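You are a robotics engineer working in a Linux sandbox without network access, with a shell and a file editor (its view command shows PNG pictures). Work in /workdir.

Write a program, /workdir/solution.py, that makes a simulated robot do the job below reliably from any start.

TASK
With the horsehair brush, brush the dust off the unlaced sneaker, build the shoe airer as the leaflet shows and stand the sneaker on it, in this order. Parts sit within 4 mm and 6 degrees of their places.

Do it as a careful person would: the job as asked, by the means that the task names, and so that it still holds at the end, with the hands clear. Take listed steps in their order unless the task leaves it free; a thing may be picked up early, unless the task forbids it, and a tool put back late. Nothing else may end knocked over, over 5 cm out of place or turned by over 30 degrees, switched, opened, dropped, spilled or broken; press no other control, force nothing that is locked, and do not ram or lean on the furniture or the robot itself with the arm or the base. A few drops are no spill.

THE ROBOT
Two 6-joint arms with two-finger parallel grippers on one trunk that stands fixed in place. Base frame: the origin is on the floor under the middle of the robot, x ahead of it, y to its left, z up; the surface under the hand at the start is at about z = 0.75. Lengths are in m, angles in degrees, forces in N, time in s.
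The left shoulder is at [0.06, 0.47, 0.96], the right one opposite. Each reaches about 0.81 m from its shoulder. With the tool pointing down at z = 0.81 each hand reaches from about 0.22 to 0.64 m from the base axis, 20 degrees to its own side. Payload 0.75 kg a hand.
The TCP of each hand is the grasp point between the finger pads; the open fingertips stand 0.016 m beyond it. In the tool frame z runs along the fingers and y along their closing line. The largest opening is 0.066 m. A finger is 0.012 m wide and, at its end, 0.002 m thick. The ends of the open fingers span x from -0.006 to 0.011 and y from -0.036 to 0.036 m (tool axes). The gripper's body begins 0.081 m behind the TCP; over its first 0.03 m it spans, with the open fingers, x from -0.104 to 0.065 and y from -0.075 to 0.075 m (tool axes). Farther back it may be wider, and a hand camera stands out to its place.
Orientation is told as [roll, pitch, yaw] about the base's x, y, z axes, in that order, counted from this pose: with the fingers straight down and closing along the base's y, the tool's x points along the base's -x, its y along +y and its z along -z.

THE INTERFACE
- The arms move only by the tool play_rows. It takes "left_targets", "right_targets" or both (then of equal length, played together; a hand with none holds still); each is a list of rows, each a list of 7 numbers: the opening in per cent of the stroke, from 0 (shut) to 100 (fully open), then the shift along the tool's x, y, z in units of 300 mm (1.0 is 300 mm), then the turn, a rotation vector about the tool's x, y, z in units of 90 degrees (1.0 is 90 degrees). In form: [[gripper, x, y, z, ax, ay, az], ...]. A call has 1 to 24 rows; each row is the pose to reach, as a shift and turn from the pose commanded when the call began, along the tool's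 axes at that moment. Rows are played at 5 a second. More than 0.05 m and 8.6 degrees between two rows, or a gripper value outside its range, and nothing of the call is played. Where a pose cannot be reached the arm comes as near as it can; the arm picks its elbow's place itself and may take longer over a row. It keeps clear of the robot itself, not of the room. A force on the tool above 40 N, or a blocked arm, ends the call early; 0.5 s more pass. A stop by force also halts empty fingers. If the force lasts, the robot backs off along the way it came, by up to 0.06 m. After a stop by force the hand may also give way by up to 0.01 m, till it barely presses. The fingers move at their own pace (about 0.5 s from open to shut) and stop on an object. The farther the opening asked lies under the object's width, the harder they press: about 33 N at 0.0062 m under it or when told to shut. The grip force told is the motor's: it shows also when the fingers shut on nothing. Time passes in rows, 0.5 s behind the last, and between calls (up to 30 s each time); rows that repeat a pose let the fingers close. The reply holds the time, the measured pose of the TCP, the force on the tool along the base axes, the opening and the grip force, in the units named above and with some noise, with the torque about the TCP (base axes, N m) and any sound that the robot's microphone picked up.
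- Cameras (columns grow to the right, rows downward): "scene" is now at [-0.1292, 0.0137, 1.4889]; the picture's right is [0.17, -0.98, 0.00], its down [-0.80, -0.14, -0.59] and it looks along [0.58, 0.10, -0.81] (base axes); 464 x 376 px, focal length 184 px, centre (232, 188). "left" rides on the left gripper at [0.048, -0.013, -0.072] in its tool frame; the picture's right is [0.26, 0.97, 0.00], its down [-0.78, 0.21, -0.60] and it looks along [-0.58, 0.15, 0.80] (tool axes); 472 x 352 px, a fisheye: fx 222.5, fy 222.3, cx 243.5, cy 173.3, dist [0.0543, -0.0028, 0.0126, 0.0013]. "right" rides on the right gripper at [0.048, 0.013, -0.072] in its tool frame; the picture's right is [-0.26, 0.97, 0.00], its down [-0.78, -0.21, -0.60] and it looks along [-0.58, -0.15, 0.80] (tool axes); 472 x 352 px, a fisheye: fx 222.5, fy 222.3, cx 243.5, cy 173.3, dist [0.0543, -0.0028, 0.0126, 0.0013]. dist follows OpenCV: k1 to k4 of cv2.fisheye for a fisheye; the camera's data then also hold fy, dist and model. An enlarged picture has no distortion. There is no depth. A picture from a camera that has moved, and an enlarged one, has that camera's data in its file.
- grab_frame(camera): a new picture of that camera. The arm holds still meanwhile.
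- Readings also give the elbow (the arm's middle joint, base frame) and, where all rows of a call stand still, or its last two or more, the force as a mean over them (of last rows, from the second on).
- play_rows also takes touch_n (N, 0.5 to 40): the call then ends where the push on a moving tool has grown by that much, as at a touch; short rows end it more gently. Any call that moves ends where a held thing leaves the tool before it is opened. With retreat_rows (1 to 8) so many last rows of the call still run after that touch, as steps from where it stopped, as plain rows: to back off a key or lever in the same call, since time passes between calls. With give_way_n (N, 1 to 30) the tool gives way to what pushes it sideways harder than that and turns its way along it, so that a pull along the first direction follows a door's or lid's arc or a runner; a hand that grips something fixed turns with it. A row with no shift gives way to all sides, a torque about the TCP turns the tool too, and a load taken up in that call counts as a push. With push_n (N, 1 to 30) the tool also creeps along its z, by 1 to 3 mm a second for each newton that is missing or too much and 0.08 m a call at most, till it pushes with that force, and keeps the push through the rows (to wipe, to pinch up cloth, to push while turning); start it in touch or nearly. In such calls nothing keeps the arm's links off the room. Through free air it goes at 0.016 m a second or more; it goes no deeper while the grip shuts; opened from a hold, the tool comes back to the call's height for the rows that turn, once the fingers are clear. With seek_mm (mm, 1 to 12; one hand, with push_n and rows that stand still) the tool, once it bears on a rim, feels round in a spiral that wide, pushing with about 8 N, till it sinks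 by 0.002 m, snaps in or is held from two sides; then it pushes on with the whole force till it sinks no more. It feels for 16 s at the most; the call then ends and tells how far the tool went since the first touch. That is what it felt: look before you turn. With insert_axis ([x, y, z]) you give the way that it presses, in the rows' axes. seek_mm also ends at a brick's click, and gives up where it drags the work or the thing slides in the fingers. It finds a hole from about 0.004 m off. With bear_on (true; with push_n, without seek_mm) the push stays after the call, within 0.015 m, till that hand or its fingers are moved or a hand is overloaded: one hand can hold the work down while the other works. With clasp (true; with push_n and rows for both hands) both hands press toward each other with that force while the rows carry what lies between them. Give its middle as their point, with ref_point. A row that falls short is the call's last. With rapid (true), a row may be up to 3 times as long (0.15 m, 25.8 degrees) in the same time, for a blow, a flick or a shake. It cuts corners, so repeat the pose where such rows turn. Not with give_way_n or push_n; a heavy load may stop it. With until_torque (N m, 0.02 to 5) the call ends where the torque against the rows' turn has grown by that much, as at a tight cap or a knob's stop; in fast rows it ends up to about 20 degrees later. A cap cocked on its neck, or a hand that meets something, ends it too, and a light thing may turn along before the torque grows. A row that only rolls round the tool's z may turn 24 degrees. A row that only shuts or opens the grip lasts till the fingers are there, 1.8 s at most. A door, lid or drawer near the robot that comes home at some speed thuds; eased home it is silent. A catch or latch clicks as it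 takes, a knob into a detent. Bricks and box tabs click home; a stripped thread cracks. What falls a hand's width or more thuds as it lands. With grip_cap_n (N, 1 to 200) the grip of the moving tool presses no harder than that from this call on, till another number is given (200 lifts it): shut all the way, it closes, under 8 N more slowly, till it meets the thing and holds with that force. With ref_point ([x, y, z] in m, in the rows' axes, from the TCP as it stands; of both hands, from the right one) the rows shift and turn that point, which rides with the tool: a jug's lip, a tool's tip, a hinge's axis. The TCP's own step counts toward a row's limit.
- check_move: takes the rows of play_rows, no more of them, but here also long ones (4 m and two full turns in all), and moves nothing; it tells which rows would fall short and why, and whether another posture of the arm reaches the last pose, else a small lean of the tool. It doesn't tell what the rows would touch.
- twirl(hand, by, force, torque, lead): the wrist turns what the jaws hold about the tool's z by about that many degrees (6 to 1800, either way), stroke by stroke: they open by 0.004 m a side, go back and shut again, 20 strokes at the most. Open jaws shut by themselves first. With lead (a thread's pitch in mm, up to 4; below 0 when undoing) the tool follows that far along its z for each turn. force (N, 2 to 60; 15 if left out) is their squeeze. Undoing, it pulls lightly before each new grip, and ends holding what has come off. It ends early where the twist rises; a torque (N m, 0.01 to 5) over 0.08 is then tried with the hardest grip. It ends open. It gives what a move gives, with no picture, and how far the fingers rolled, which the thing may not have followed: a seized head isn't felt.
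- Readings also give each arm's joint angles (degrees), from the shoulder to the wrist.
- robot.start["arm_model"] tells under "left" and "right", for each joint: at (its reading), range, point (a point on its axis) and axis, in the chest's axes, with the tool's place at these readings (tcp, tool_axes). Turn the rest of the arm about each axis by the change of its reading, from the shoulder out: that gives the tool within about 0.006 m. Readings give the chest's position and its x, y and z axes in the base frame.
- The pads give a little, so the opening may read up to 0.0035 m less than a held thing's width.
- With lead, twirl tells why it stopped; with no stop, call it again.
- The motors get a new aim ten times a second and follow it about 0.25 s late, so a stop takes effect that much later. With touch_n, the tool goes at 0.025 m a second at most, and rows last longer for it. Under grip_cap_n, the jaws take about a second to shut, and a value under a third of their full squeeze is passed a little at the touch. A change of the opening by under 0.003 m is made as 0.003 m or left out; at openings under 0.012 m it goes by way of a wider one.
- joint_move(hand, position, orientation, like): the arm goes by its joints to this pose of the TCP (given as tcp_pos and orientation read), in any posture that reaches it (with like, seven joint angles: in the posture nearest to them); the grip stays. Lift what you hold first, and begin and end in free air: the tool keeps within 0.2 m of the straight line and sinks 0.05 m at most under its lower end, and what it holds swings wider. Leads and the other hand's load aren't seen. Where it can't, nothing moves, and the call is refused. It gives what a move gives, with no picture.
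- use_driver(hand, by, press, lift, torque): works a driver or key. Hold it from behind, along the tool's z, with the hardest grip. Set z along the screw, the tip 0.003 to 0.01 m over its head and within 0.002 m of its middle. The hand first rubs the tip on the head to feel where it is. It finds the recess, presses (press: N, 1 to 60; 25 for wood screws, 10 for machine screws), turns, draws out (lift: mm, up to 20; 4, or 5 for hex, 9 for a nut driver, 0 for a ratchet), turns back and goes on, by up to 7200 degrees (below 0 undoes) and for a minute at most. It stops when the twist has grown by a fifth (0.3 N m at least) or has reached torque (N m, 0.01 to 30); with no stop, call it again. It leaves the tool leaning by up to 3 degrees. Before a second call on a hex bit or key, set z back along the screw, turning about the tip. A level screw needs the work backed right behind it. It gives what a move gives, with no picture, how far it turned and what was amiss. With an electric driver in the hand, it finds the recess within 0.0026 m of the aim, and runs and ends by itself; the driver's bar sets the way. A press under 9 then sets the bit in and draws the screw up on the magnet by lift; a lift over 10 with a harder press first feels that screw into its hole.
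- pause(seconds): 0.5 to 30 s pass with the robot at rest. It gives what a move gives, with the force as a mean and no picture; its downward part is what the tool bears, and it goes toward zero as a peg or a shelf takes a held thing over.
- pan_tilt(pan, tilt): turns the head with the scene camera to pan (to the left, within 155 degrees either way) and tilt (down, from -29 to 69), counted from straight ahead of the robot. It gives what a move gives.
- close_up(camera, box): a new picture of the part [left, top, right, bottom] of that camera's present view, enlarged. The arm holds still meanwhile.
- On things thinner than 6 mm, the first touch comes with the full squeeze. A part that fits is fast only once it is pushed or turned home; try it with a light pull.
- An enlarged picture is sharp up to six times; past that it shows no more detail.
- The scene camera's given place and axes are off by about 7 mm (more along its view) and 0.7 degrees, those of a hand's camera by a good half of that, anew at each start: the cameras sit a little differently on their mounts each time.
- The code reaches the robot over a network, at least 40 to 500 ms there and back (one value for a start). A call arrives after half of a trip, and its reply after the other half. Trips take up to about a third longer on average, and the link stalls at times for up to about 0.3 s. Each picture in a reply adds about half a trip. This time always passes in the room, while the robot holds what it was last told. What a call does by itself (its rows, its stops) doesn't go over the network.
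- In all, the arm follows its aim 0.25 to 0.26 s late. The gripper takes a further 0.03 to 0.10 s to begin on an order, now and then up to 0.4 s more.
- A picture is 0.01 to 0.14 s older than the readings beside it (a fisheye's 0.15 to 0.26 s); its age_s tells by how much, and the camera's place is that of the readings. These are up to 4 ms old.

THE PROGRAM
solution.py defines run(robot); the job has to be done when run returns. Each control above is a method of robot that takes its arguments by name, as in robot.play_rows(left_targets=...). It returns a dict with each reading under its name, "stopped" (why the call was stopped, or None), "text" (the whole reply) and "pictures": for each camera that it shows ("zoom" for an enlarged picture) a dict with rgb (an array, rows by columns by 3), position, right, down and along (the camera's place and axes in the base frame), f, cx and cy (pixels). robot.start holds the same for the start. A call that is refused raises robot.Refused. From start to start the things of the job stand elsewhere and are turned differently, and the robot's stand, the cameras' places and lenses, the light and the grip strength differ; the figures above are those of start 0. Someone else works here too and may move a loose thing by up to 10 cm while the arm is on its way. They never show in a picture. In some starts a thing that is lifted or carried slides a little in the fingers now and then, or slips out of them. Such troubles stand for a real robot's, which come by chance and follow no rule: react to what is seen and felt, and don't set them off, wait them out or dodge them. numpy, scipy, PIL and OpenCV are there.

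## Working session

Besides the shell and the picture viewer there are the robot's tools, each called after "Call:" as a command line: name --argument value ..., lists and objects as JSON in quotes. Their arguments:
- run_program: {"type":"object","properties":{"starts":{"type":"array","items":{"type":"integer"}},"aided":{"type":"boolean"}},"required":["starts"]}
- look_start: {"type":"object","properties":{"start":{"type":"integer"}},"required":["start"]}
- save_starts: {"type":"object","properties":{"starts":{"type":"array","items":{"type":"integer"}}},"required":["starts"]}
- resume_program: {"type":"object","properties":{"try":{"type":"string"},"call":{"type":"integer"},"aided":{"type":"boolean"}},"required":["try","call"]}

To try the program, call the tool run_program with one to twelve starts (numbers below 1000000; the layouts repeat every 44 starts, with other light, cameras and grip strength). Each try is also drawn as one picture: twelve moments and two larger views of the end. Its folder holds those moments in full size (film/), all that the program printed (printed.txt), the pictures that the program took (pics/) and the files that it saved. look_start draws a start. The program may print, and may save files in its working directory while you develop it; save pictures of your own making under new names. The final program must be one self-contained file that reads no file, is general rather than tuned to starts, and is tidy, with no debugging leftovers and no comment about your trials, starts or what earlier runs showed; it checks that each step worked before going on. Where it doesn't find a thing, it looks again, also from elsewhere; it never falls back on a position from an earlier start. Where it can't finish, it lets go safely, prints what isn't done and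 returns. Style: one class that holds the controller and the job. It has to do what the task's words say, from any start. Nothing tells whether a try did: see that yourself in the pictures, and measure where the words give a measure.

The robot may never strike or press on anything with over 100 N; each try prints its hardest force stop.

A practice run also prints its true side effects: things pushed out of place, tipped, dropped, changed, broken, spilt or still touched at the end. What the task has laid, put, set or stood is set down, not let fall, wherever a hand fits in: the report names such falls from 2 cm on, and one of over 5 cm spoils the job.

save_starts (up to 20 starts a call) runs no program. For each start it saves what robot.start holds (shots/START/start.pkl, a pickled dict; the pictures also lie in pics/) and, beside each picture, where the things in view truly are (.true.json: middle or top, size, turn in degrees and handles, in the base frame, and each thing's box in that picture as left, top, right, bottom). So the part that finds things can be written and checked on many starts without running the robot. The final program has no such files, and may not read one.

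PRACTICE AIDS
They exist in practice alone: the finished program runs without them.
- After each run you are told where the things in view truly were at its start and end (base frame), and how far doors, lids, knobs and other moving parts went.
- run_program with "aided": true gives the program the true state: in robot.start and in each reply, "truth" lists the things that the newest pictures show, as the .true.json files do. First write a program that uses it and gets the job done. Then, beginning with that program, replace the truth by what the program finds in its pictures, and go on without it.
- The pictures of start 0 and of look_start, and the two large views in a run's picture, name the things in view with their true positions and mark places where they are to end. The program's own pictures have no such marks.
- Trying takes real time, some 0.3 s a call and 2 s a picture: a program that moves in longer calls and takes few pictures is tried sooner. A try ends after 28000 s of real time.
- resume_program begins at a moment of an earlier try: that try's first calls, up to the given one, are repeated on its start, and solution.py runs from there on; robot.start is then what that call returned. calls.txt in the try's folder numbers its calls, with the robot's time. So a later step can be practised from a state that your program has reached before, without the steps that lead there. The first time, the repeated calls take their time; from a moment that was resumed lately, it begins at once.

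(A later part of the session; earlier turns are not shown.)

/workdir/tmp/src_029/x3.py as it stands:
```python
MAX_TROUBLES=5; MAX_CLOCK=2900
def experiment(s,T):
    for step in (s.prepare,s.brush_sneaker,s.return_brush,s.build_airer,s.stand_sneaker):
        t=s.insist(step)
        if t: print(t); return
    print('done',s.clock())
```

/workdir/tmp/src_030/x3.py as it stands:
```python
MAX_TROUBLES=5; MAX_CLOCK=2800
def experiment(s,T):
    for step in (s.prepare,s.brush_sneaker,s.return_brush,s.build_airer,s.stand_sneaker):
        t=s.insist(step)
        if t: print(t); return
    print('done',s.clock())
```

```bash
cd /workdir; cat src/h_see* src/i_handle*
```

```text
    # ------------------------------------------------------------ looking

    def steady(self):
        """Let the arms come to rest, for a picture is older than the readings beside it."""
        if self.moving:
            self.read(self.robot.pause(seconds=0.5))
            self.moving = False

    def hand_view(self, arm):
        self.steady()
        picture = self.robot.grab_frame(camera=arm.name)['pictures'][arm.name]
        set_joints(arm, camera_pose(picture) @ inverse(arm.mount))
        return make_view(picture, arm.camera)

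    def head_view(self, points):
        """The scene camera's enlarged picture of some points."""
        pixels = project(self.overview, points)[0]
        size = np.array(self.overview.rgb.shape[1::-1])
        half = size * np.clip((np.ptp(pixels, axis=0) / size).max(), 1 / 6, 0.99) / 2
        middle = np.clip((pixels.min(0) + pixels.max(0)) / 2, half, size - half)
        reply = self.robot.close_up(camera='scene', box=np.r_[middle - half, middle + half].tolist())
        return make_view(reply['pictures']['zoom'], self.head)

    def view_of(self, thing, margin=10 * MM):
        corners = apply(world(thing), thing.corners)
        return self.head_view(np.vstack([corners + step for step in block((-1, 1), (-1, 1), (0, 1)) / MM * margin]))

    def in_sight(self):
        return (self.room + [part for thing in self.known for part in thing.parts]
                + [part for arm in self.arms for part in arm.body])

    def measure(self, views, things, loose, arm=None, least=0.6, wider=1, tries=24):
        """Fit the loose frames, and an arm's tool, to the views, with their doubts made wider.
        Tells whether enough of each thing's edges were met; if not, nothing changes."""
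        free = [(node, wider * scale) for node, scale in loose]
        if arm:
            rates, doubt = tool_rates(arm), arm.doubt + 0.02 * (wider - 1) * np.diag(ERRORS ** 2)
            free.append((arm.tool, np.linalg.cholesky(rates @ doubt @ rates.T)))
        homes = [node.at for node, _ in free]
        wanted = [part for other in self.known for part in other.parts] + (arm.fingers if arm else [])
        result = fit(views, self.in_sight(), wanted, free, math.ceil(tries * wider))
        for thing, most in zip(things, (result.support + 0.1, 1)):
            own = [part in thing.parts for part in wanted]
            share = result.met[own].sum() / max(result.count[own].sum(), 20)
            if min(share, most) < least * thing.sharpness:
                for (node, _), home in zip(free, homes):
                    node.at = home
                return False
        if arm:
            arm.doubt = doubt
            learn(arm, result.doubt[-1])
        return True

    def calibrate_camera(self, arm):
        """Find how the hand's camera sits on its mount, from the fingers at two openings."""
        views = []
        for opening in (STROKE / 3, STROKE):
            self.grip(arm, opening, 5)
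            views.append(self.hand_view(arm))
            for part in arm.body[:4]:
                views[-1].own.append(frame(inverse(arm.tool.at) @ world(part), arm.tool, part.shape))
        fingers = views[0].own[:2] + views[1].own[:2]
        fits = []
        for x, y in ((0, 0), (0, 4), (0, -4), (4, 0), (-4, 0)):
            arm.camera.at = arm.mount @ shift(x * MM, y * MM)
            for tries in (64, 1):
                result = fit(views, [self.table], fingers, [(arm.camera, MOUNT_DOUBT)], tries)
            fits.append((result.met.sum() / max(result.count.sum(), 20), arm.camera.at))
        share, arm.camera.at = max(fits, key=lambda pair: pair[0])
        if share < 0.6:
            raise RuntimeError('the %s camera does not show its fingers' % arm.name)

    def calibrate_arm(self, arm):
        """Learn the errors of an arm's readings from views of the foot in unlike postures."""
        side, seen = math.copysign(1, arm.points[0, 1]), 0
        for roll, pitch, yaw in ((0, 0, 0), (-35, 0, 70), (0, -35, -50), (-15, 15, -20), (-15, -15, 30)):
            target = drawn_in(arm, world(self.foot) @ shift(0, 0, 0.17)
                              @ spin(side * roll, pitch) @ spin(z=side * yaw) @ DOWN)
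            if self.route(arm, target):
                self.travel(arm, target)
                seen += self.measure([self.hand_view(arm)], [self.foot], [], arm, 0.75, tries=96)
            if seen == 3:
                return self.park(arm)
        raise RuntimeError('the %s hand does not see the foot' % arm.name)

    def survey(self):
        """Find the board with the foot and the sides, and with them the scene camera's place."""
        self.read(self.robot.pan_tilt(pan=next(self.pans), tilt=55))
        picture = self.robot.grab_frame(camera='scene')['pictures']['scene']
        self.head.at = camera_pose(picture)
        self.overview = make_view(picture, self.head)
        self.foot.parent, self.foot.at = None, shift(0.42, 0.05, BOARD_TOP)
        places = search(self.overview, [frame(shape=TABLE), frame(self.foot.at, None, BOARD), self.foot],
                        self.foot, (0.2, 0.35), 5 * MM, range(-12, 13, 4), 3)
        self.known = [self.board, self.foot] + self.sides
        for thing, x, y in zip(self.known[1:], (0, -0.05, 0.05), (0, 0.275, 0.275)):
            thing.parent, thing.at = self.board, shift(x, y)
        for _, self.board.at in places:
            views = [self.head_view(apply(self.board.at, block((-130, 130), (y - 160, y + 160), (0, 50))))
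                     for y in (280, 0, -280)]
            loose = [(self.board, spread([8, 8, 0], [0, 0, 1])), (self.head, HEAD_DOUBT)]
            loose += [(thing, spread([1, 1.5, 0], [0, 0, 0.3])) for thing in self.known[1:]]
            if self.measure(views, [self.foot], loose, tries=64):
                self.room[2:] = [frame(None, self.board, KEEP_OUT)]
                return
        self.known = []
        raise RuntimeError('the board with the foot was not found')

    def grounded(self, at, eye):
        """A pose moved along the line of sight onto the table, the board or the foot."""
        floors = [self.table] + [thing for thing in (self.board, self.foot) if thing in self.known]
        height = 1 - cast(np.r_[at[:2, 3], 1], np.array([[0, 0, -1.0]]), floors)[0][0]
        ray = at[:3, 3] - eye
        return shift(*ray * (height - at[2, 3]) / ray[2]) @ at

    def spot(self, view, group, centre, extent):
        """Search a view for like things that are not known. Those found become known; the others
        are returned."""
        like = group[0]
        probe = make_thing(like.name, *(part.shape for part in like.parts))
        probe.at = shift(*centre[:2], (TABLE_TOP + BOARD_TOP) / 2)
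        things, places = self.in_sight() + probe.parts, []
        for score, at in search(view, things, probe, extent, like.grain, like.yaws, 3 + 2 * len(group)):
            probe.at = self.grounded(at, world(view.camera)[:3, 3])
            if not any(overlap(probe, other) for other in self.known):
                for scale, tries in ((2, 32), (1, 1)):
                    result = fit([view], things, probe.parts, [(probe, scale * ON_TABLE)], tries)
                in_full = len(visible_edges(view, probe.parts, probe.parts).points)
                share = result.met.sum() / max(result.count.sum(), 0.5 * in_full, 20) / like.sharpness
                if min(share, result.support / like.sharpness) > 0.75:
                    places.append((share + score, probe.at))
        missing = list(group)
        for _, probe.at in sorted(places, key=lambda place: -place[0]):
            if missing and not any(overlap(probe, other) for other in self.known):
                thing = missing.pop(0)
                flip = like.yaws.stop == 180 and world(thing)[:3, 0] @ probe.at[:3, 0] < 0
                thing.parent, thing.at = None, probe.at @ spin(z=180 * flip)
                self.known.append(thing)
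        return missing

    def views_from_hands(self, centre):
        """Pictures of a spot from each empty hand that can get above it."""
        for arm in sorted(self.arms, key=lambda arm: norm(arm.points[1] - centre)):
            target = drawn_in(arm, shift(centre[0] - 0.03, centre[1], TABLE_TOP + 0.22) @ DOWN)
            if not arm.held and norm(target[:2, 3] - centre[:2]) < 0.22 and self.route(arm, target):
                arm.opening = STROKE
                self.travel(arm, target)
                view = self.hand_view(arm)
                self.park(arm)
                yield view

    def find(self, group, centre, extent):
        """Find like things round a centre, else anywhere on and behind the board: with the scene
        camera, and with the hands' cameras."""
        self.known = [thing for thing in self.known if thing not in group]
        tiles = apply(world(self.board), list(itertools.product((0, 0.22), (-0.33, -0.11, 0.11, 0.33), [0])))
        tiles = [(tile, (0.13, 0.13)) for tile in tiles[norm(tiles - centre).argsort()]]
        looks = [(False, centre, extent), (True, centre, extent)]
        looks += [(False, *tile) for tile in tiles] + [(True, *tile) for tile in tiles[:3]]
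        for by_hand, middle, extent in looks:
            reach = np.array(extent) + np.abs(group[0].shape.corners).max()
            middle = np.r_[middle[:2], TABLE_TOP]
            for view in self.views_from_hands(middle) if by_hand else [
                    self.head_view(middle + block((-1, 1), (-1, 1), (0, 1)) / MM * (*reach, 0.03))]:
                group = self.spot(view, group, middle, extent)
                if not group:
                    return
        raise RuntimeError('the %s was not found' % group[0].name)

    def refresh(self, thing):
        """Measure a thing that no hand holds, and search for it if it isn't where it was. The
        parts of the airer hide each other, so less of them has to show."""
        if thing in self.known:
            view = self.view_of(thing, 20 * MM)
            tests = [(0.75, 1), (0.75, 3.5)] + [(0.5, 0.3, 1)] * hangs_on(thing, self.foot)
            if any(self.measure([view], [thing], [(thing, ON_TABLE)], None, *test) for test in tests):
                return
        self.find([thing], world(thing)[:3, 3], (0.12, 0.12))
    # ------------------------------------------------------------ places

    def slot(self, k):
        return [make_place(shift((2 * k - 1) * SLOT_X, 0, SLOT_FLOOR), self.foot, SLIDE_IN)]

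    def notch(self, k):
        """Where a bar lies in a pair of notches, either way round."""
        ends = [apply(inverse(world(self.foot)) @ world(side), np.r_[0, NOTCHES[k]] * MM)
                for side in self.sides]
        yaw = math.atan2(*(ends[1] - ends[0])[1::-1]) / DEG
        middle = shift(0, (ends[0][1] + ends[1][1]) / 2, SLOT_FLOOR + NOTCHES[k][1] * MM)
        return [make_place(middle @ spin(z=yaw + flip), self.foot, DROP_IN) for flip in (0, 180)]

    def perch(self):
        """Where the sneaker stands: toe up the slope of the slats, heel at the heel stop."""
        return [make_place(shift(0, -33.6 * MM, 72.9 * MM) @ spin(y=-7.85, z=-90), self.foot, BACK_IN)]

    def brush_places(self):
        """Where the brush was, and near enough to that for a hand that hardly reaches."""
        home = world(self.brush.home)
        return self.vacant(self.brush, [
            make_place(shift(x, y) @ home, None, [step @ lean for step in LAY_DOWN],
                       cost + math.hypot(x, y) / 0.01)
            for x, y in ((0, 0), (-0.012, 0), (-0.025, 0), (-0.015, -0.02), (-0.015, 0.02))
            for cost, lean in BRUSH_LEANS[:5]])

    def shelves(self, thing):
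        """Where a thing may wait for another hand or another grasp."""
        if thing is self.sneaker:
            return self.vacant(thing, [
                make_place(shift(x, y, -BOARD_THICKNESS) @ spin(z=yaw), self.board, cost=5 * (x - y + 0.05))
                for x in (0.19, 0.22) for y in (0.14, 0.18, 0.22) for yaw in (-105, -90, -75, 75, 90, 105)])
        if thing is self.brush:
            return [make_place(shift(0, y, SLOT_FLOOR) @ spin(z=yaw), self.foot)
                    for y in (-0.06, 0, 0.06) for yaw in (-110, -90, -70, 70, 90, 110)]
        if thing in self.sides:
            return []
        flat = [make_place(shift(-0.02, -0.175) @ spin(z=yaw), self.board) for yaw in (0, 180)]
        return self.vacant(thing, flat + [place for k in range(1, 6) for place in self.notch(k)],
                           [self.board] + self.sides)

    def vacant(self, thing, places, supports=()):
        """The places at which a thing is clear of all others, and of the brush's own place."""
        others = [other for other in self.known if other is not thing and other not in supports]
        if self.brush.home and thing is not self.brush:
            others.append(frame(None, self.brush.home, self.brush.shape))
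        return [place for place in places if all(
            distance(frame(None, place, part.shape), other, 9 * MM) > 8 * MM
            for part in thing.parts[:2] for other in others)]

    # ------------------------------------------------------------ planning

    def strain(self, arm, thing, tool, at=None):
        """The cost of having a hand open round a thing; infinite if it can't be there. If the
        thing's pose is given, the hand has to keep clear of it, too."""
        above = backed_off(tool, 0.045)
        joints = joints_for(arm, tool) if within_reach(arm, tool) and within_reach(arm, above) else None
        if joints is None or leeway(arm, joints) < 6 * DEG or joints_for(arm, above) is None:
            return math.inf
        before = arm.held, thing.parent, thing.at
        arm.held, thing.parent, thing.at = None, None, shift(z=-1) if at is None else at
        room = self.clearance(arm, joints, thing.gape, [self.table, self.board] + thing.parts, 15 * MM)
        arm.held, thing.parent, thing.at = before
        if room < 2 * MM:
            return math.inf
        return 30 * MM / room - 2 + max(0, stretch(arm, tool) - 0.57) / 0.015 + abs(joints[5]) / 2

    def holds(self, thing, start, arms, grasps):
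        """The ways to get hold of a thing at a pose, or where it is if none is given. Each comes
        with the least that it can cost, the cheapest first."""
        for arm in arms:
            if start is None and arm.held is thing:
                return [(0, arm, Record(at=inverse(arm.hold.at @ thing.at), leans=[]))]
        free = [arm for arm in arms if arm.held is None or arm.held is thing]
        return sorted(((grasp.cost + 2 * self.shunned.count(grasp), arm, grasp)
                       for arm in free for grasp in grasps or thing.grasps), key=lambda way: way[0])

    def plan(self, thing, places, arms, grasps=None, start=None):
        """The cheapest way for one hand to take a thing to one of some places, or just to take it."""
        best = Record(cost=math.inf)
        holds, start = self.holds(thing, start, arms, grasps), world(thing) if start is None else start
        goals = [(place, world(place) @ place.entry[-1])
                 for place in sorted(places, key=COST) if place.cost < math.inf]
        for least, arm, grasp in holds:
            near = [(place, goal) for place, goal in goals if within_reach(arm, goal @ grasp.at)]
            if places and not (near and least + near[0][0].cost < best.cost - 0.5):
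                continue
            cost, lean = math.inf if grasp.leans else 0, None
            for more, tilt in grasp.leans:
                if least + more < min(cost, best.cost - 0.5):
                    total = least + more + self.strain(arm, thing, start @ tilt @ grasp.at, start @ tilt)
                    cost, lean = (total, tilt) if total < cost else (cost, lean)
            for place, goal in near or [(None, None)]:
                total = cost
                if place and cost + place.cost < best.cost - 0.5:
                    total += place.cost + self.strain(arm, thing, goal @ grasp.at)
                    total += norm(turn_of(goal @ inverse(start))) / 3
                elif place:
                    break
                if total < best.cost:
                    best = Record(cost=total, arm=arm, grasp=grasp, lean=lean, place=place)
        return best

    # ------------------------------------------------------------ handling

    def watch(self, arm, thing):
        """Measure a thing that a hand is about to take."""
        self.steady()
        view = self.view_of(thing, 40 * MM) if thing is self.sneaker else self.hand_view(arm)
        loose = [(thing, spread([2, 2, 0.3], [0.2, 0.2, 1.5]))]
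        if not any(self.measure([view], [thing], loose, arm, *test) for test in ((0.68, 1), (0.72, 3))):
            raise RuntimeError('the %s is not where it was' % thing.name)

    def watch_load(self, arm, place=None):
        """Measure how a thing sits in the fingers, and where the hand and the airer are.
        Returns the last picture."""
        thing = arm.held
        self.steady()
        self.check_load(arm)
        views = [] if thing is self.sneaker else [self.hand_view(arm)]
        if place or thing in (self.sneaker, self.brush):
            views.append(self.view_of(thing, 30 * MM if place else 5 * MM))
        things, loose = [thing], [(arm.hold, thing.play)]
        if place and place.parent is self.foot:
            things.append(self.foot)
            loose.append((self.foot, spread([1, 1, 0], [0, 0, 0.4])))
        hold = arm.hold.at
        guesses = [(0, 1)] + [(swing, 4) for swing in (0, 20, -20, 40, -40)]
        for least, count in ((0.75, 6), (0.62, 6), (0.52, 2)):
            for swing, wider in guesses[:count]:
                arm.hold.at = spin(y=swing) @ hold
                if self.measure(views, things, loose, arm, least, wider):
                    return views[-1]
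        raise RuntimeError('the %s has shifted in the fingers' % thing.name)

    def check_load(self, arm):
        if not fits_between(arm.held, arm.width):
            raise RuntimeError('the %s is not in the fingers' % arm.held.name)

    def tool_for(self, arm, at):
        """The tool's pose that brings a hand's load to a pose."""
        return at @ inverse(arm.hold.at @ arm.held.at)

    def pick(self, thing, way):
        arm, self.grasp = way.arm, way.grasp

        def above(height):
            return backed_off(world(thing) @ way.lean @ way.grasp.at, height)

        arm.opening = thing.gape
        self.travel(arm, drawn_in(arm, above(thing.depth + 0.03)))
        self.watch(arm, thing)
        self.go(arm, above(thing.depth + 0.008), pace=10 * MM)
        self.watch(arm, thing)
        self.go(arm, above(thing.depth + 0.002), above(0), pace=6 * MM)
        if norm(gap(arm.tool.at, above(0))[:3]) > 3 * MM:
            self.go(arm, above(0))
        if norm(gap(arm.tool.at, above(0))[:3]) > 6 * MM:
            raise RuntimeError('the fingers met something beside the %s' % thing.name)
        # The fingers centre the thing between them; what is off along their faces stays.
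        arm.hold.at = moved(np.eye(4), gap(np.eye(4), inverse(arm.tool.at) @ above(0)) * (1, 0, 1, 0, 1, 0))
        self.grip(arm, 0, 2)
        if not fits_between(thing, arm.width):
            self.grip(arm, thing.gape)
            raise RuntimeError('the fingers did not close on the %s' % thing.name)
        back = rolled_back(way.lean, arm.width) if thing is self.brush else np.eye(4)
        arm.origin = make_place(thing.at, thing.parent, [step @ way.lean @ back for step in DROP_IN])
        arm.held, thing.parent, thing.at = thing, arm.hold, inverse(way.grasp.at) @ back
        thing.home = thing.home or arm.origin
        self.lift(arm, 0.03)
        self.check_load(arm)

    def put(self, arm, place):
        """Lower the load into a place, and let go once it is down."""
        thing = arm.held

        def way_in(aside=0):
            return [self.tool_for(arm, world(place) @ shift(aside, aside) @ step) for step in place.entry]

        self.travel(arm, drawn_in(arm, shift(z=0.025) @ way_in()[0]))
        for aside in np.array([0, 0, 1, -1, 0, 1.8, -1.8]) * MM:
            self.watch_load(arm, place)
            self.go(arm, way_in(aside)[0])
            self.watch_load(arm, place)
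            self.go(arm, *way_in(aside)[1:], pace=3.5 * MM)
            self.watch_load(arm, place)
            if misplaced(thing, world(place) @ place.entry[-1])[2] < 1.8 * thing.slack:
                return self.release(arm, place)
            self.lift(arm, 0.03)
        raise RuntimeError('the %s does not go into its place' % thing.name)

    def release(self, arm, place):
        thing, arm.held = arm.held, None
        thing.parent, thing.at = place.parent, place.at
        self.grip(arm, thing.gape)
        self.go(arm, drawn_in(arm, backed_off(arm.tool.at, thing.depth + 0.02)), pace=10 * MM)
        self.park(arm)
        self.refresh(thing)

    def carry(self, thing, way):
        if way.cost == math.inf:
            raise RuntimeError('no hand can take the %s where it is to go' % thing.name)
        if way.arm.held is not thing:
            self.pick(thing, way)
        if way.place:
            self.put(way.arm, way.place)

    def relay(self, thing, places, arms, grasps=None):
        """The cheapest way to a shelf from which one of the given hands can take a thing on."""
        shelves = self.shelves(thing)
        for shelf in shelves:
            shelf.cost += 4 + self.plan(thing, places, arms, grasps, world(shelf)).cost
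        return self.plan(thing, shelves, self.arms) if shelves else Record(cost=math.inf)

    def bring(self, thing, places, arms, grasps=None):
        """Take a thing to one of some places, or with none given just take it; by way of a shelf
        if one grasp can hardly do that."""
        if all(arm.held is not thing for arm in self.arms):
            self.refresh(thing)
        way = self.plan(thing, places, arms, grasps)
        relay = self.relay(thing, places, arms, grasps) if way.cost > 10 else way
        if relay.cost < way.cost:
            self.carry(thing, relay)
            way = self.plan(thing, places, arms, grasps)
        self.carry(thing, way)
        return way
```

```bash
cd /workdir; cat src/j_brush* src/k_job* src/z_run*; cat x3.py; cat mk.sh; cat wrap.py
```

```text
    # ------------------------------------------------------------ brushing

    def brush_tool(self, at, brush, patch, k, offset):
        """The right tool's pose with the bristles at a patch's kth point, or off it along the
        patch's axes, for a pose of the sneaker."""
        return self.tool_for(self.arms[1], at @ shift(*patch.points[k] + patch.axes @ offset) @ brush)

    def brush_choices(self, patch):
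        """The best ways to hold the brush to a patch that keep the hands apart."""
        left, right = self.arms
        choices = []
        for brush in brush_poses(patch, np.sign(self.tool_for(right, np.eye(4))[0, 3])):
            tools = [self.brush_tool(world(self.sneaker), brush.at, patch, *end) for end in STROKE_ENDS]
            if all(distance(frame(tool, None, PALM), part, 20 * MM) > 15 * MM
                   for tool in tools for part in left.body[:-1] + self.sneaker.parts):
                choices.append(brush)
        return sorted(choices, key=COST)[:8]

    def stations(self, patch):
        """Where to hold the sneaker, low over the foot and with a patch in the scene camera's view,
        and how to hold the brush to that patch."""
        facing, brushes = spin(z=-math.atan2(*patch.axes[1::-1, 2]) / DEG), self.brush_choices(patch)
        for tilt, heading in itertools.product((0, 15, 30), range(150, 286, 15)):
            turned = spin(y=-tilt, z=heading) @ facing
            middle = world(self.foot)[:3, 3] - (0, 0, apply(turned, self.sneaker.corners)[:, 2].min())
            shown = unit(self.head.at[:3, 3] - middle) @ apply(turned, patch.axes[:, 2])
            cost = tilt / 30 + abs(heading - 210) / 90 + 12 * max(0, 0.55 - shown)
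            for x, y, z, brush in itertools.product((-0.04, 0.03, 0.1), (-0.04, 0.03, 0.1),
                                                    (0.045, 0.075, 0.11, 0.15), brushes):
                yield Record(at=shift(*middle + (x, y, z)) @ turned, brush=brush.at, postures=[],
                             cost=cost + brush.cost + 15 * z)

    def reaches(self, patch, way):
        """Whether the hands reach all of a patch; adds their postures and efforts to the way."""
        left, right = self.arms
        way.joints = joints_for(left, self.tool_for(left, way.at))
        if way.joints is None:
            return False
        for end in (*STROKE_ENDS, (-1, STAND_OFF)):
            way.postures.append(joints_for(right, self.brush_tool(way.at, way.brush, patch, *end)))
            if way.postures[-1] is None or np.ptp(way.postures, axis=0).max() > 0.6:
                return False
        way.cost += effort(left, way.joints) + max(effort(right, joints) for joints in way.postures) - 2.3
        return True

    def has_room(self, patch, way):
        """Whether both hands can get to their poses and have room there."""
        left, right = self.arms
        if self.clearance(left, way.joints, left.width) < 15 * MM:
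            return False
        set_body(left, way.joints, left.width)
        free = (all(self.clearance(right, posture, right.width, self.sneaker.parts) > 10 * MM
                    for posture in way.postures)
                and self.route(right, true_forward(right, way.postures[-1])[0], (0, 30 * MM, 12 * MM)))
        set_body(left, left.joints, left.width)
        return free and self.route(left, self.tool_for(left, way.at))

    def station(self, patch):
        """The easiest way to have both hands at a patch."""
        ways = sorted(self.stations(patch), key=COST)
        while ways:
            way = ways.pop(0)
            if way.postures:
                if self.has_room(patch, way):
                    return way
            elif self.reaches(patch, way):
                bisect.insort(ways, way, key=COST)
        raise RuntimeError('the brush does not reach a part of the sneaker')

    def rub(self, patch, brush, depth):
        """Run the bristles to and fro over a patch, then take the brush away. Both arms give way
        to the push, so after each round the strokes are shifted by what they have missed."""
        right, at, offset = self.arms[1], world(self.sneaker), np.array([0, 0, -depth])
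        clear = self.brush_tool(at, brush, patch, -1, STAND_OFF)
        self.travel(right, clear)
        self.check_load(right)
        for _ in range(3):
            tools = [self.brush_tool(at, brush, patch, k, offset) for k in range(len(patch.points))]
            planned = self.go(right, *tools, pace=20 * MM)
            reached = (inverse(world(self.sneaker)) @ world(self.brush) @ inverse(brush))[:3, 3]
            missed = (patch.points[-1] - reached) @ patch.axes[:, 1]
            offset[1] = np.clip(offset[1] + 0.8 * missed, -8 * MM, 14 * MM)
            right.joints = planned  # lest the servo make up for the push
        self.go(right, clear, pace=20 * MM)
        self.rest_brush()

    def rest_brush(self):
        """Hold the brush out of the way and side-on to the scene camera, and measure it."""
        right, spot = self.arms[1], apply(world(self.board), (-0.02, -0.29, 0.17))
        sight = spot - self.head.at[:3, 3]
        self.travel(right, drawn_in(right, pose(spot) @ spin(z=math.atan2(sight[0], -sight[1]) / DEG) @ DOWN))
        self.watch_load(right)

    def hues(self, patch):
        """How blue the spots of a patch look; not a number where they don't show plain leather.
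        The dust is beige, so this grows as it comes off."""
        view = self.watch_load(self.arms[0])
        colours = np.log(cv2.GaussianBlur(view.rgb, (0, 0), 1.5) + 1)
        hues, square = colours[..., 2] - colours[..., 0], np.ones((7, 7))
        steep = cv2.morphologyEx(np.dstack([hues, colours[..., 1] / 4]), cv2.MORPH_GRADIENT, square)
        hues[(steep.max(2) > 0.07) | (view.rgb.mean(2) < 70)] = np.nan
        hues = sample(hues, project(view, apply(world(self.sneaker), patch.spots))[0])
        return np.where(hues > np.fmax.reduce(hues, None) - 0.15, hues, np.nan)

    def clean(self, patch):
        """Brush a patch, each time more firmly, till its hue has changed much at once, or has
        changed and changes no more."""
        if any(loosened(arm.hold.at) for arm in self.arms):
            raise RuntimeError('the brush or the sneaker has slid in the fingers')
        left, way = self.arms[0], self.station(patch)
        self.travel(left, self.tool_for(left, way.at))
        self.settle(left)
        hues = self.hues(patch)
        for depth in (8, 10, 13):
            self.rub(patch, way.brush, depth * MM)
            before, hues = hues, self.hues(patch)
            changes = (hues - before)[np.isfinite(hues - before)]
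            change = np.median(changes) if len(changes) > 5 else 0
            patch.gain += change
            if change > 0.026 or change < 0.006 and patch.gain > 0.012:
                break
        self.dusty.remove(patch)
    # ------------------------------------------------------------ the job

    def prepare(self):
        """Get the hands out of the way, find the things and calibrate cameras and arms."""
        for arm in self.arms[::-1]:
            self.calibrate_camera(arm)
            self.lift(arm, max(PARKED[arm.name][2, 3] - arm.tool.at[2, 3], 0), 25 * MM)
            self.park(arm)
        self.survey()
        for group, centre, extent in ((self.slats, (0.01, -0.26, 0), (0.1, 0.13)),
                                      ([self.heel_stop], (0.01, -0.32, 0), (0.1, 0.1)),
                                      ([self.brush], (0.2, -0.1, 0), (0.1, 0.12)),
                                      ([self.sneaker], (0.25, 0.15, 0), (0.12, 0.16))):
            self.find(group, apply(world(self.board), centre), extent)
        for arm in self.arms:
            self.calibrate_arm(arm)

    def brush_sneaker(self):
        """The left hand holds the sneaker by one wall while the right one brushes the other side."""
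        left, right = self.arms
        while self.dusty:
            if not right.held:
                self.bring(self.brush, [], [right], BRUSHING_GRASPS)
                self.rest_brush()
            sides = {patch.side for patch in self.dusty}
            grasps = [grasp for side in sides for grasp in PINCHES[-side]]
            if left.held:
                self.carry(self.sneaker, self.relay(self.sneaker, [], [left], grasps))
            grasp = self.bring(self.sneaker, [], [left], grasps).grasp
            self.watch_load(left)
            for patch in [patch for patch in self.dusty if grasp in PINCHES[-patch.side]]:
                self.clean(patch)
        if left.held:
            self.carry(self.sneaker, self.relay(self.sneaker, self.perch(), [left]))
        if np.median([patch.gain for patch in self.patches]) < 0.008:
            raise RuntimeError('the sneaker looks as dusty as before')

    def return_brush(self):
        if self.arms[1].held or norm(gap(world(self.brush), world(self.brush.home))[:3]) > 0.04:
            places = self.brush_places()
            if not places:
                raise RuntimeError('the place of the brush is taken')
            self.bring(self.brush, places, self.arms)
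        offset = gap(world(self.brush), world(self.brush.home))
        if norm(offset[:3]) > 0.04 or norm(offset[3:]) > 25 * DEG:
            raise RuntimeError('the brush is not back in its place')

    def install(self, group, places):
        """Bring the nearest of some like things to a place, till one sits there."""
        for share in (0.7, 0.7, 0.7, 0.85, 1):
            if any(thing in self.known and sits(thing, places, share) for thing in group):
                return
            if share < 1:
                goal = world(places[0])[:3, 3]
                self.bring(min(group, key=lambda thing: norm(world(thing)[:3, 3] - goal)), places, self.arms)
        raise RuntimeError('the %s does not sit in its place' % group[0].name)

    def build_airer(self):
        """As the leaflet shows: the sides, the heel stop at their low end, and the five slats."""
        self.refresh(self.foot)
        for k in (1, 0):
            self.install([self.sides[k]], self.slot(k))
        self.install([self.heel_stop], self.notch(0))
        loose = list(self.slats)
        for k in range(1, 6):
            self.install(loose, self.notch(k))
            loose = [slat for slat in loose if not sits(slat, self.notch(k))]
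        for bar in self.slats + [self.heel_stop]:
            self.refresh(bar)
            if not any(sits(bar, self.notch(k)) for k in range(6)):
                raise RuntimeError('the %s has left its notches' % bar.name)

    def stand_sneaker(self):
        self.install([self.sneaker], self.perch())

    def let_go(self, arm):
        """Set down what a hand holds, if need be without seeing it, and park the hand."""
        if arm.held and arm.width < 2.5 * MM:
            attach(arm.held, None)
            self.known.remove(arm.held)
            arm.held = None
        if arm.held:
            thing = arm.held
            way = self.plan(thing, [arm.origin] + self.shelves(thing), [arm])
            place = way.place if way.cost < math.inf else arm.origin
            with contextlib.suppress(RuntimeError):
                self.put(arm, place)
            if arm.held:
                steps = [drawn_in(arm, self.tool_for(arm, world(place) @ step)) for step in place.entry]
                self.travel(arm, drawn_in(arm, shift(z=0.025) @ steps[0]))
                self.go(arm, *steps, pace=4 * MM)
                self.release(arm, place)
        self.park(arm)

    def recover(self):
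        """After a mishap: empty and park both hands, and look at everything anew."""
        self.shunned.append(self.grasp)
        for arm in self.arms:
            self.let_go(arm)
        for thing in [thing for thing in self.known if thing is not self.board]:
            with contextlib.suppress(RuntimeError):
                self.refresh(thing)

    def insist(self, step):
        """Do a step, which goes on from wherever it has got to. Returns the trouble, if it lasts."""
        for attempt in range(12):
            try:
                if attempt:
                    self.recover()
                return step()
            except (RuntimeError, self.robot.Refused) as error:
                trouble = str(error)
        return trouble

    def work(self):
        steps = {'finding the things': self.prepare, 'brushing the sneaker': self.brush_sneaker,
                 'putting the brush back': self.return_brush, 'building the airer': self.build_airer,
                 'standing the sneaker on the airer': self.stand_sneaker}
        for k, step in enumerate(steps.values()):
            trouble = self.insist(step)
            if trouble:
                for arm in self.arms:
                    with contextlib.suppress(RuntimeError, self.robot.Refused):
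                        self.let_go(arm)
                print('Stopped, as %s. Not done: %s.' % (trouble, ', '.join(list(steps)[k:])))
                return
        print('The sneaker is brushed and stands on the airer.')


def run(robot):
    ShoeCare(robot).work()
MAX_TROUBLES=8; MAX_CLOCK=3100
def experiment(s,T):
    for step in (s.prepare,s.brush_sneaker,s.return_brush,s.build_airer,s.stand_sneaker):
        t=s.insist(step)
        if t: print(t); return
    print('done',s.clock())
#!/bin/bash
# mk.sh [exp]  -> solution.py ; with an experiment file the dev wrapper is appended
cd /workdir
if [ -n "$1" ]; then cat src/[a-y]_*.py wrap.py $1 > solution.py; else cat src/[a-z]_*.py > solution.py; fi
python3 -m py_compile solution.py && wc -l solution.py


# ======== dev wrapper
import pickle, traceback, time as _time
np.set_printoptions(precision=2,suppress=True,linewidth=200)
def mmdeg(g): return np.r_[g[:3]/MM,g[3:]/DEG].round(1)
def P(a): return '(%.0f %.0f %.1f y%.1f)'%(*(a[:3,3]/MM),yaw_of(a))
class Spy:
    def __init__(s,robot): s._r=robot; s.start=robot.start; s.Refused=robot.Refused; s.log=[('start',{},robot.start)]; s.n=0
    def __getattr__(s,name):
        def f(**kw):
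            r=getattr(s._r,name)(**kw); s.log.append((name,kw,r)); s.n+=1
            if r.get('clock',0)>globals().get('MAX_CLOCK',1e9): raise KeyboardInterrupt
            if r.get('stopped'): log('STOP',r['stopped'][:150])
            return r
        return f
LOG=[]; SPY=[None]; HV=[]
def log(*a): LOG.append('#%d '%SPY[0].n+' '.join(str(x) for x in a))
def truth(r):
    T={}
    for x in r.get('truth') or []: T.setdefault(x['name'],[]).append(x)
    return T
def draw(view,things,wanted=None,s=2,gamma=.7):
    im=(255*(view.rgb[:,:,::-1]/255.)**gamma).astype(np.uint8); im=cv2.resize(im,None,fx=s,fy=s,interpolation=cv2.INTER_CUBIC)
    e=visible_edges(view,things,wanted or things)
    if len(e.points):
      for p,c in zip(project(view,e.points)[0],e.contrast):
        x,y=np.round((p+.5)*s-.5).astype(int); im[y:y+2,x:x+2]=(0,0,255) if norm(c)>.2 else (255,255,0)
    return im
_fit=fit; LAST=[None]
def fit(views,things,wanted,free,tries=1):
    r=_fit(views,things,wanted,free,tries); LAST[0]=(r,wanted); return r
TN={'side':'notched airer side','slat':'airer slat','heel stop':'heel stop','brush':'horsehair brush','sneaker':'unlaced sneaker','foot':'airer foot','board':'airer parts board'}
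class Dev(ShoeCare):
    tfoot=None
    def err(s,thing):
        """estimate minus truth, relative to the foot (mm), from the newest picture"""
        for n,kw,r in s.robot.log[:-3:-1] if hasattr(s.robot,'log') else []:
            T=truth(r)
            if 'airer foot' in T: s.tfoot=T['airer foot'][0]
            if T.get(TN[thing.name]) and s.tfoot:
                c=apply(world(thing),(thing.corners.min(0)+thing.corners.max(0))/2)-world(s.foot)[:3,3]+(0,0,BOARD_TOP)
                f=np.r_[s.tfoot['centre'][:2],0]; t=min(T[TN[thing.name]],key=lambda t:norm(np.array(t['centre'])-f-c)); tc=np.array(t['centre'])-f
                return 'TRUE(%.0f %.0f %.0f y%.0f t%.0f) err(%.1f %.1f %.1f)'%(*tc/MM,t['yaw'],t['tilt'],*(c-tc)/MM)
        return ''
    def measure(self,views,things,loose,arm=None,*a,**kw):
        t0=_time.process_time(); before=[n.at.copy() for n,_ in loose]; tb=arm.tool.at.copy() if arm else None; thing=things[0]
        ok=super().measure(views,things,loose,arm,*a,**kw); n=self.robot.n; r,wanted=LAST[0]
        cnt=['%d/%d'%(r.met[own].sum(),r.count[own].sum()) for own in ([p in t.parts for p in wanted] for t in things)]
        log(' m',thing.name,'OK' if ok else 'BAD',*cnt,'s%.2f'%r.support,P(world(thing)),self.err(thing),'tool%s'%mmdeg(gap(tb,arm.tool.at)) if arm else '',*['%s%s'%(getattr(x,'name',''),mmdeg(gap(b,x.at))) for b,(x,_) in zip(before,loose)][:2],'%.1fs'%(_time.process_time()-t0))
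        ims=[draw(v,self.in_sight(),wanted) for v in views]; h=max(i.shape[0] for i in ims)
        cv2.imwrite('m%04d_%d.jpg'%(n,getattr(self,'_k',0)),np.hstack([np.pad(i,((0,h-i.shape[0]),(0,0),(0,0))) for i in ims]),[1,85]); self._k=getattr(self,'_k',0)+1
        return ok
    def find(s,group,*a):
        log('FIND',group[0].name); super().find(group,*a); log('FOUND',*[P(world(t))+s.err(t) for t in group])
    def pick(s,thing,way):
        log('PICK',thing.name,way.arm.name,'cost %.1f'%way.cost,'grasp',mmdeg(gap(DOWN,way.grasp.at)).round(),'lean %.0f'%(turn_of(way.lean)[0]/DEG),'t=%.0f'%s.clock()); super().pick(thing,way); log(' picked w=%.1f'%(way.arm.width/MM))
    def put(s,arm,place):
        log('PUT',arm.held.name,arm.name,P(inverse(world(s.foot))@world(place))); s._place=place; super().put(arm,place)
    def watch_load(s,arm,place=None):
        v=s._v=super().watch_load(arm,place)
        if place: log('  off place',rel(world(place),world(arm.held)),'F',s.force(arm))
        return v
    def release(s,arm,place):
        thing=arm.held; super().release(arm,place); log('RELEASED',thing.name,'off',rel(world(place),world(thing)),'misplaced',(misplaced(thing,world(place))/MM).round(1),s.err(thing),'t=%.0f'%s.clock())
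    def last(s,key):
        return next((r[key] for n,kw,r in s.robot.log[::-1] if key in r),0)
    def clock(s): return s.last('clock')
    def force(s,arm): return np.round(s.last(arm.name+'_force')).astype(int)
    def clean(s,patch):
        s._h=[]; super().clean(patch); d=np.diff(s._h,axis=0).reshape(len(s._h)-1,-1)
        log('CLEAN',s.patches.index(patch),'gain %.3f'%patch.gain,(np.nanmedian(d,1)*1000).round(),np.isfinite(d).sum(1),'holds',*[mmdeg(gap(np.eye(4),a.hold.at)).round() for a in s.arms],'t=%.0f'%s.clock())
    def hues(s,p):
        h=super().hues(p); s._h.append(h); v=s._v
        HV.append(dict(kind='hue',n=s.robot.n,patch=s.patches.index(p),rgb=v.rgb.astype(np.uint8),f=v.f,centre=v.centre,at=inverse(world(s.sneaker))@world(v.camera),world=world(s.sneaker),hold=s.arms[0].hold.at,tool=s.arms[0].tool.at,g=s.sneaker.at))
        return h
    def rub(s,p,b,d):
        R=s.arms[1]; e=dict(kind='rub',n=s.robot.n,patch=s.patches.index(p),brush=b,depth=d,hold=R.hold.at.copy(),g=s.brush.at,world=world(s.sneaker),errors=R.errors.copy()); HV.append(e); super().rub(p,b,d); e['hold2']=R.hold.at.copy(); e['n2']=s.robot.n
    def station(s,p):
        t0=_time.process_time(); w=super().station(p); log('STATION',s.patches.index(p),'cost %.1f'%w.cost,P(w.at),'%.0fs'%(_time.process_time()-t0)); return w
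    def recover(s):
        log('RECOVER')
        try: super().recover()
        except Exception as e: log('TROUBLE in recover',repr(e),where(e)); raise
    def insist(s,step):
        def logged():
            try: return step()
            except Exception as e:
                log('TROUBLE',repr(e),where(e),'t=%.0f'%s.clock()); s.troubles=getattr(s,'troubles',0)+1; checkpoint(s,'t%d'%s.troubles)
                if s.troubles>=globals().get('MAX_TROUBLES',99): raise KeyboardInterrupt
                raise
        checkpoint(s,step.__name__); return super().insist(logged)
def where(e): return '<'.join(f.name for f in traceback.extract_tb(e.__traceback__)[:0:-1])
def checkpoint(s,name):
    pickle.dump({k:v for k,v in s.__dict__.items() if k not in('robot','_v')},open('cp_%s.pkl'%name,'wb')); log('CHECKPOINT',name)
def renew(s):
    """give a checkpoint's things the present shapes and kinds"""
    for ts,shapes,kind in (([s.board],[BOARD,CLEATS],FIXTURE_KIND),([s.foot],[FOOT],FIXTURE_KIND),(s.sides,[SIDE],SIDE_KIND),([s.heel_stop],[HEEL_STOP],HEEL_STOP_KIND),(s.slats,[SLAT],SLAT_KIND),([s.brush],BRUSH,BRUSH_KIND),([s.sneaker],SNEAKER,SNEAKER_KIND)):
        for t in ts:
            t.__dict__.update(kind)
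            for p,sh in zip(t.parts,shapes): p.shape=sh
    for p,sh in zip(s.room,(TABLE,PLATFORM,KEEP_OUT)): p.shape=sh
    for a in s.arms:
        for p,sh in zip(a.body+[a.pod],FINGERS+KNUCKLES+[PALM,FOREARM,CAMERA_POD]): p.shape=sh
    s.shunned=[]
def shot(name,*views):
    ims=[(255*(v.rgb[:,:,::-1]/255.)**.8).astype(np.uint8) for v in views]; h=max(i.shape[0] for i in ims)
    cv2.imwrite('s_%s.png'%name,np.hstack([np.pad(i,((0,h-i.shape[0]),(0,0),(0,0))) for i in ims]))
def look(s,arm,aim,d,dist,half=.12,off=(-12,0)):
    d=unit(np.array(d,float)); best=None
    for roll in range(0,360,20):
        x=unit(np.cross(d,(0,0,1.))); C=pose(aim-d*dist,np.array([x,np.cross(d,x),d]).T)@spin(z=roll)@spin(*off)
        t=C@inverse(arm.camera.at); q=joints_for(arm,t)
        if q is None or t[2,2]>-.1: continue
        if (best is None or -t[2,2]>best[0]) and s.clearance(arm,q,arm.width)>.022: best=(-t[2,2],t)
    if not best: log('no look'); return []
    s.travel(arm,best[1]); v=s.hand_view(arm); h=np.array([472,352])*half; c=np.clip(project(v,aim)[0],h,np.array([472,352])-h)
    return [v,make_view(s.robot.close_up(camera=arm.name,box=np.r_[c-h,c+h].tolist())['pictures']['zoom'],arm.camera)]
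def tru(s,name):
    for n,kw,r in s.robot.log[::-1]:
        t=truth(r).get(name)
        if t: return [{k:x[k] for k in ('centre','yaw','tilt','foot_top_z') if k in x} for x in t]
def rel(a,b): return mmdeg(gap(np.eye(4),inverse(a)@b))
def run(robot):
    spy=SPY[0]=Spy(robot)
    if 'RESUME' in globals(): s=Dev.__new__(Dev); s.__dict__.update(pickle.load(open(RESUME,'rb'))); s.robot=spy; renew(s)
    else: s=Dev(spy)
    try: experiment(s,truth(robot.start))
    except KeyboardInterrupt: print('too many troubles')
    except Exception: print(traceback.format_exc()); log(traceback.format_exc())
    finally:
        checkpoint(s,'end'); pickle.dump(HV,open('hv.pkl','wb')); pickle.dump(spy.log,open('log.pkl','wb')); open('dev.txt','w').write('\n'.join(LOG)+'\n')
```

```bash
cd /workdir; ls -la --time-style=full-iso runs | awk '{print $6,$7,$9}' | sed 's/\.[0-9]* / /' | tail -100; nproc; free -g
```

```text
  
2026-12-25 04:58:26 .
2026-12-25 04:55:29 ..
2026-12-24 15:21:52 002_start1
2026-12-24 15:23:17 003_start1
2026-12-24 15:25:14 004_start11
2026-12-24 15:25:08 004_start17
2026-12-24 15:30:38 005_start2
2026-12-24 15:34:20 006_start0
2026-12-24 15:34:20 006_start12
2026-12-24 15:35:05 006_start17
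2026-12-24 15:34:21 006_start4
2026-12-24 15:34:21 006_start8
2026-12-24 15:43:17 007_start11
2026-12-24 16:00:36 008_start0
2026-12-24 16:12:28 009_start0
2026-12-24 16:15:35 010_start0
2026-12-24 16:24:18 011_start3
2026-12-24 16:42:03 012_start11
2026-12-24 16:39:05 012_start12
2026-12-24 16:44:36 013_start17
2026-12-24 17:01:23 014_start4
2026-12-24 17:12:59 015_start4
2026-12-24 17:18:23 016_start12
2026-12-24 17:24:09 017_start12
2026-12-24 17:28:34 018_start12
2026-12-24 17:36:24 019_start12
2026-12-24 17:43:39 020_start3
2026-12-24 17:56:20 021_start3
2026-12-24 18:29:33 022_start3
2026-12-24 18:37:48 023_start3
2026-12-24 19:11:50 024_start3
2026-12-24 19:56:21 025_start44
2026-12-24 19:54:54 025_start47
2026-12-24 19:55:09 025_start56
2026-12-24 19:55:58 025_start63
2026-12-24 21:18:41 026_start100
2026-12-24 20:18:33 026_start105
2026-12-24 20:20:49 026_start88
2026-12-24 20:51:34 026_start91
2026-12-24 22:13:10 027_start136
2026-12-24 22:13:30 027_start138
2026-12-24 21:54:09 027_start142
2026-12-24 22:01:45 027_start147
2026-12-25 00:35:25 028_start133
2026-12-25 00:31:36 028_start179
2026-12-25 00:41:45 028_start187
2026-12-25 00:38:05 028_start193
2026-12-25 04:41:02 029_start223
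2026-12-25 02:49:05 029_start229
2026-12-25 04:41:19 029_start231
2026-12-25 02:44:02 029_start237
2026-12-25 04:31:18 030_start100
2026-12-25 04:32:24 030_start107
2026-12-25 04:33:28 030_start61
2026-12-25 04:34:08 030_start97
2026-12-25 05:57:46 031_start20
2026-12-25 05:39:08 031_start21
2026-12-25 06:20:03 031_start22
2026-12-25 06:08:50 031_start23
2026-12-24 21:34:15 rp91
2
               total        used        free      shared  buff/cache   available
Mem:               3           0           2           0           0           3
Swap:              0           0           0
```

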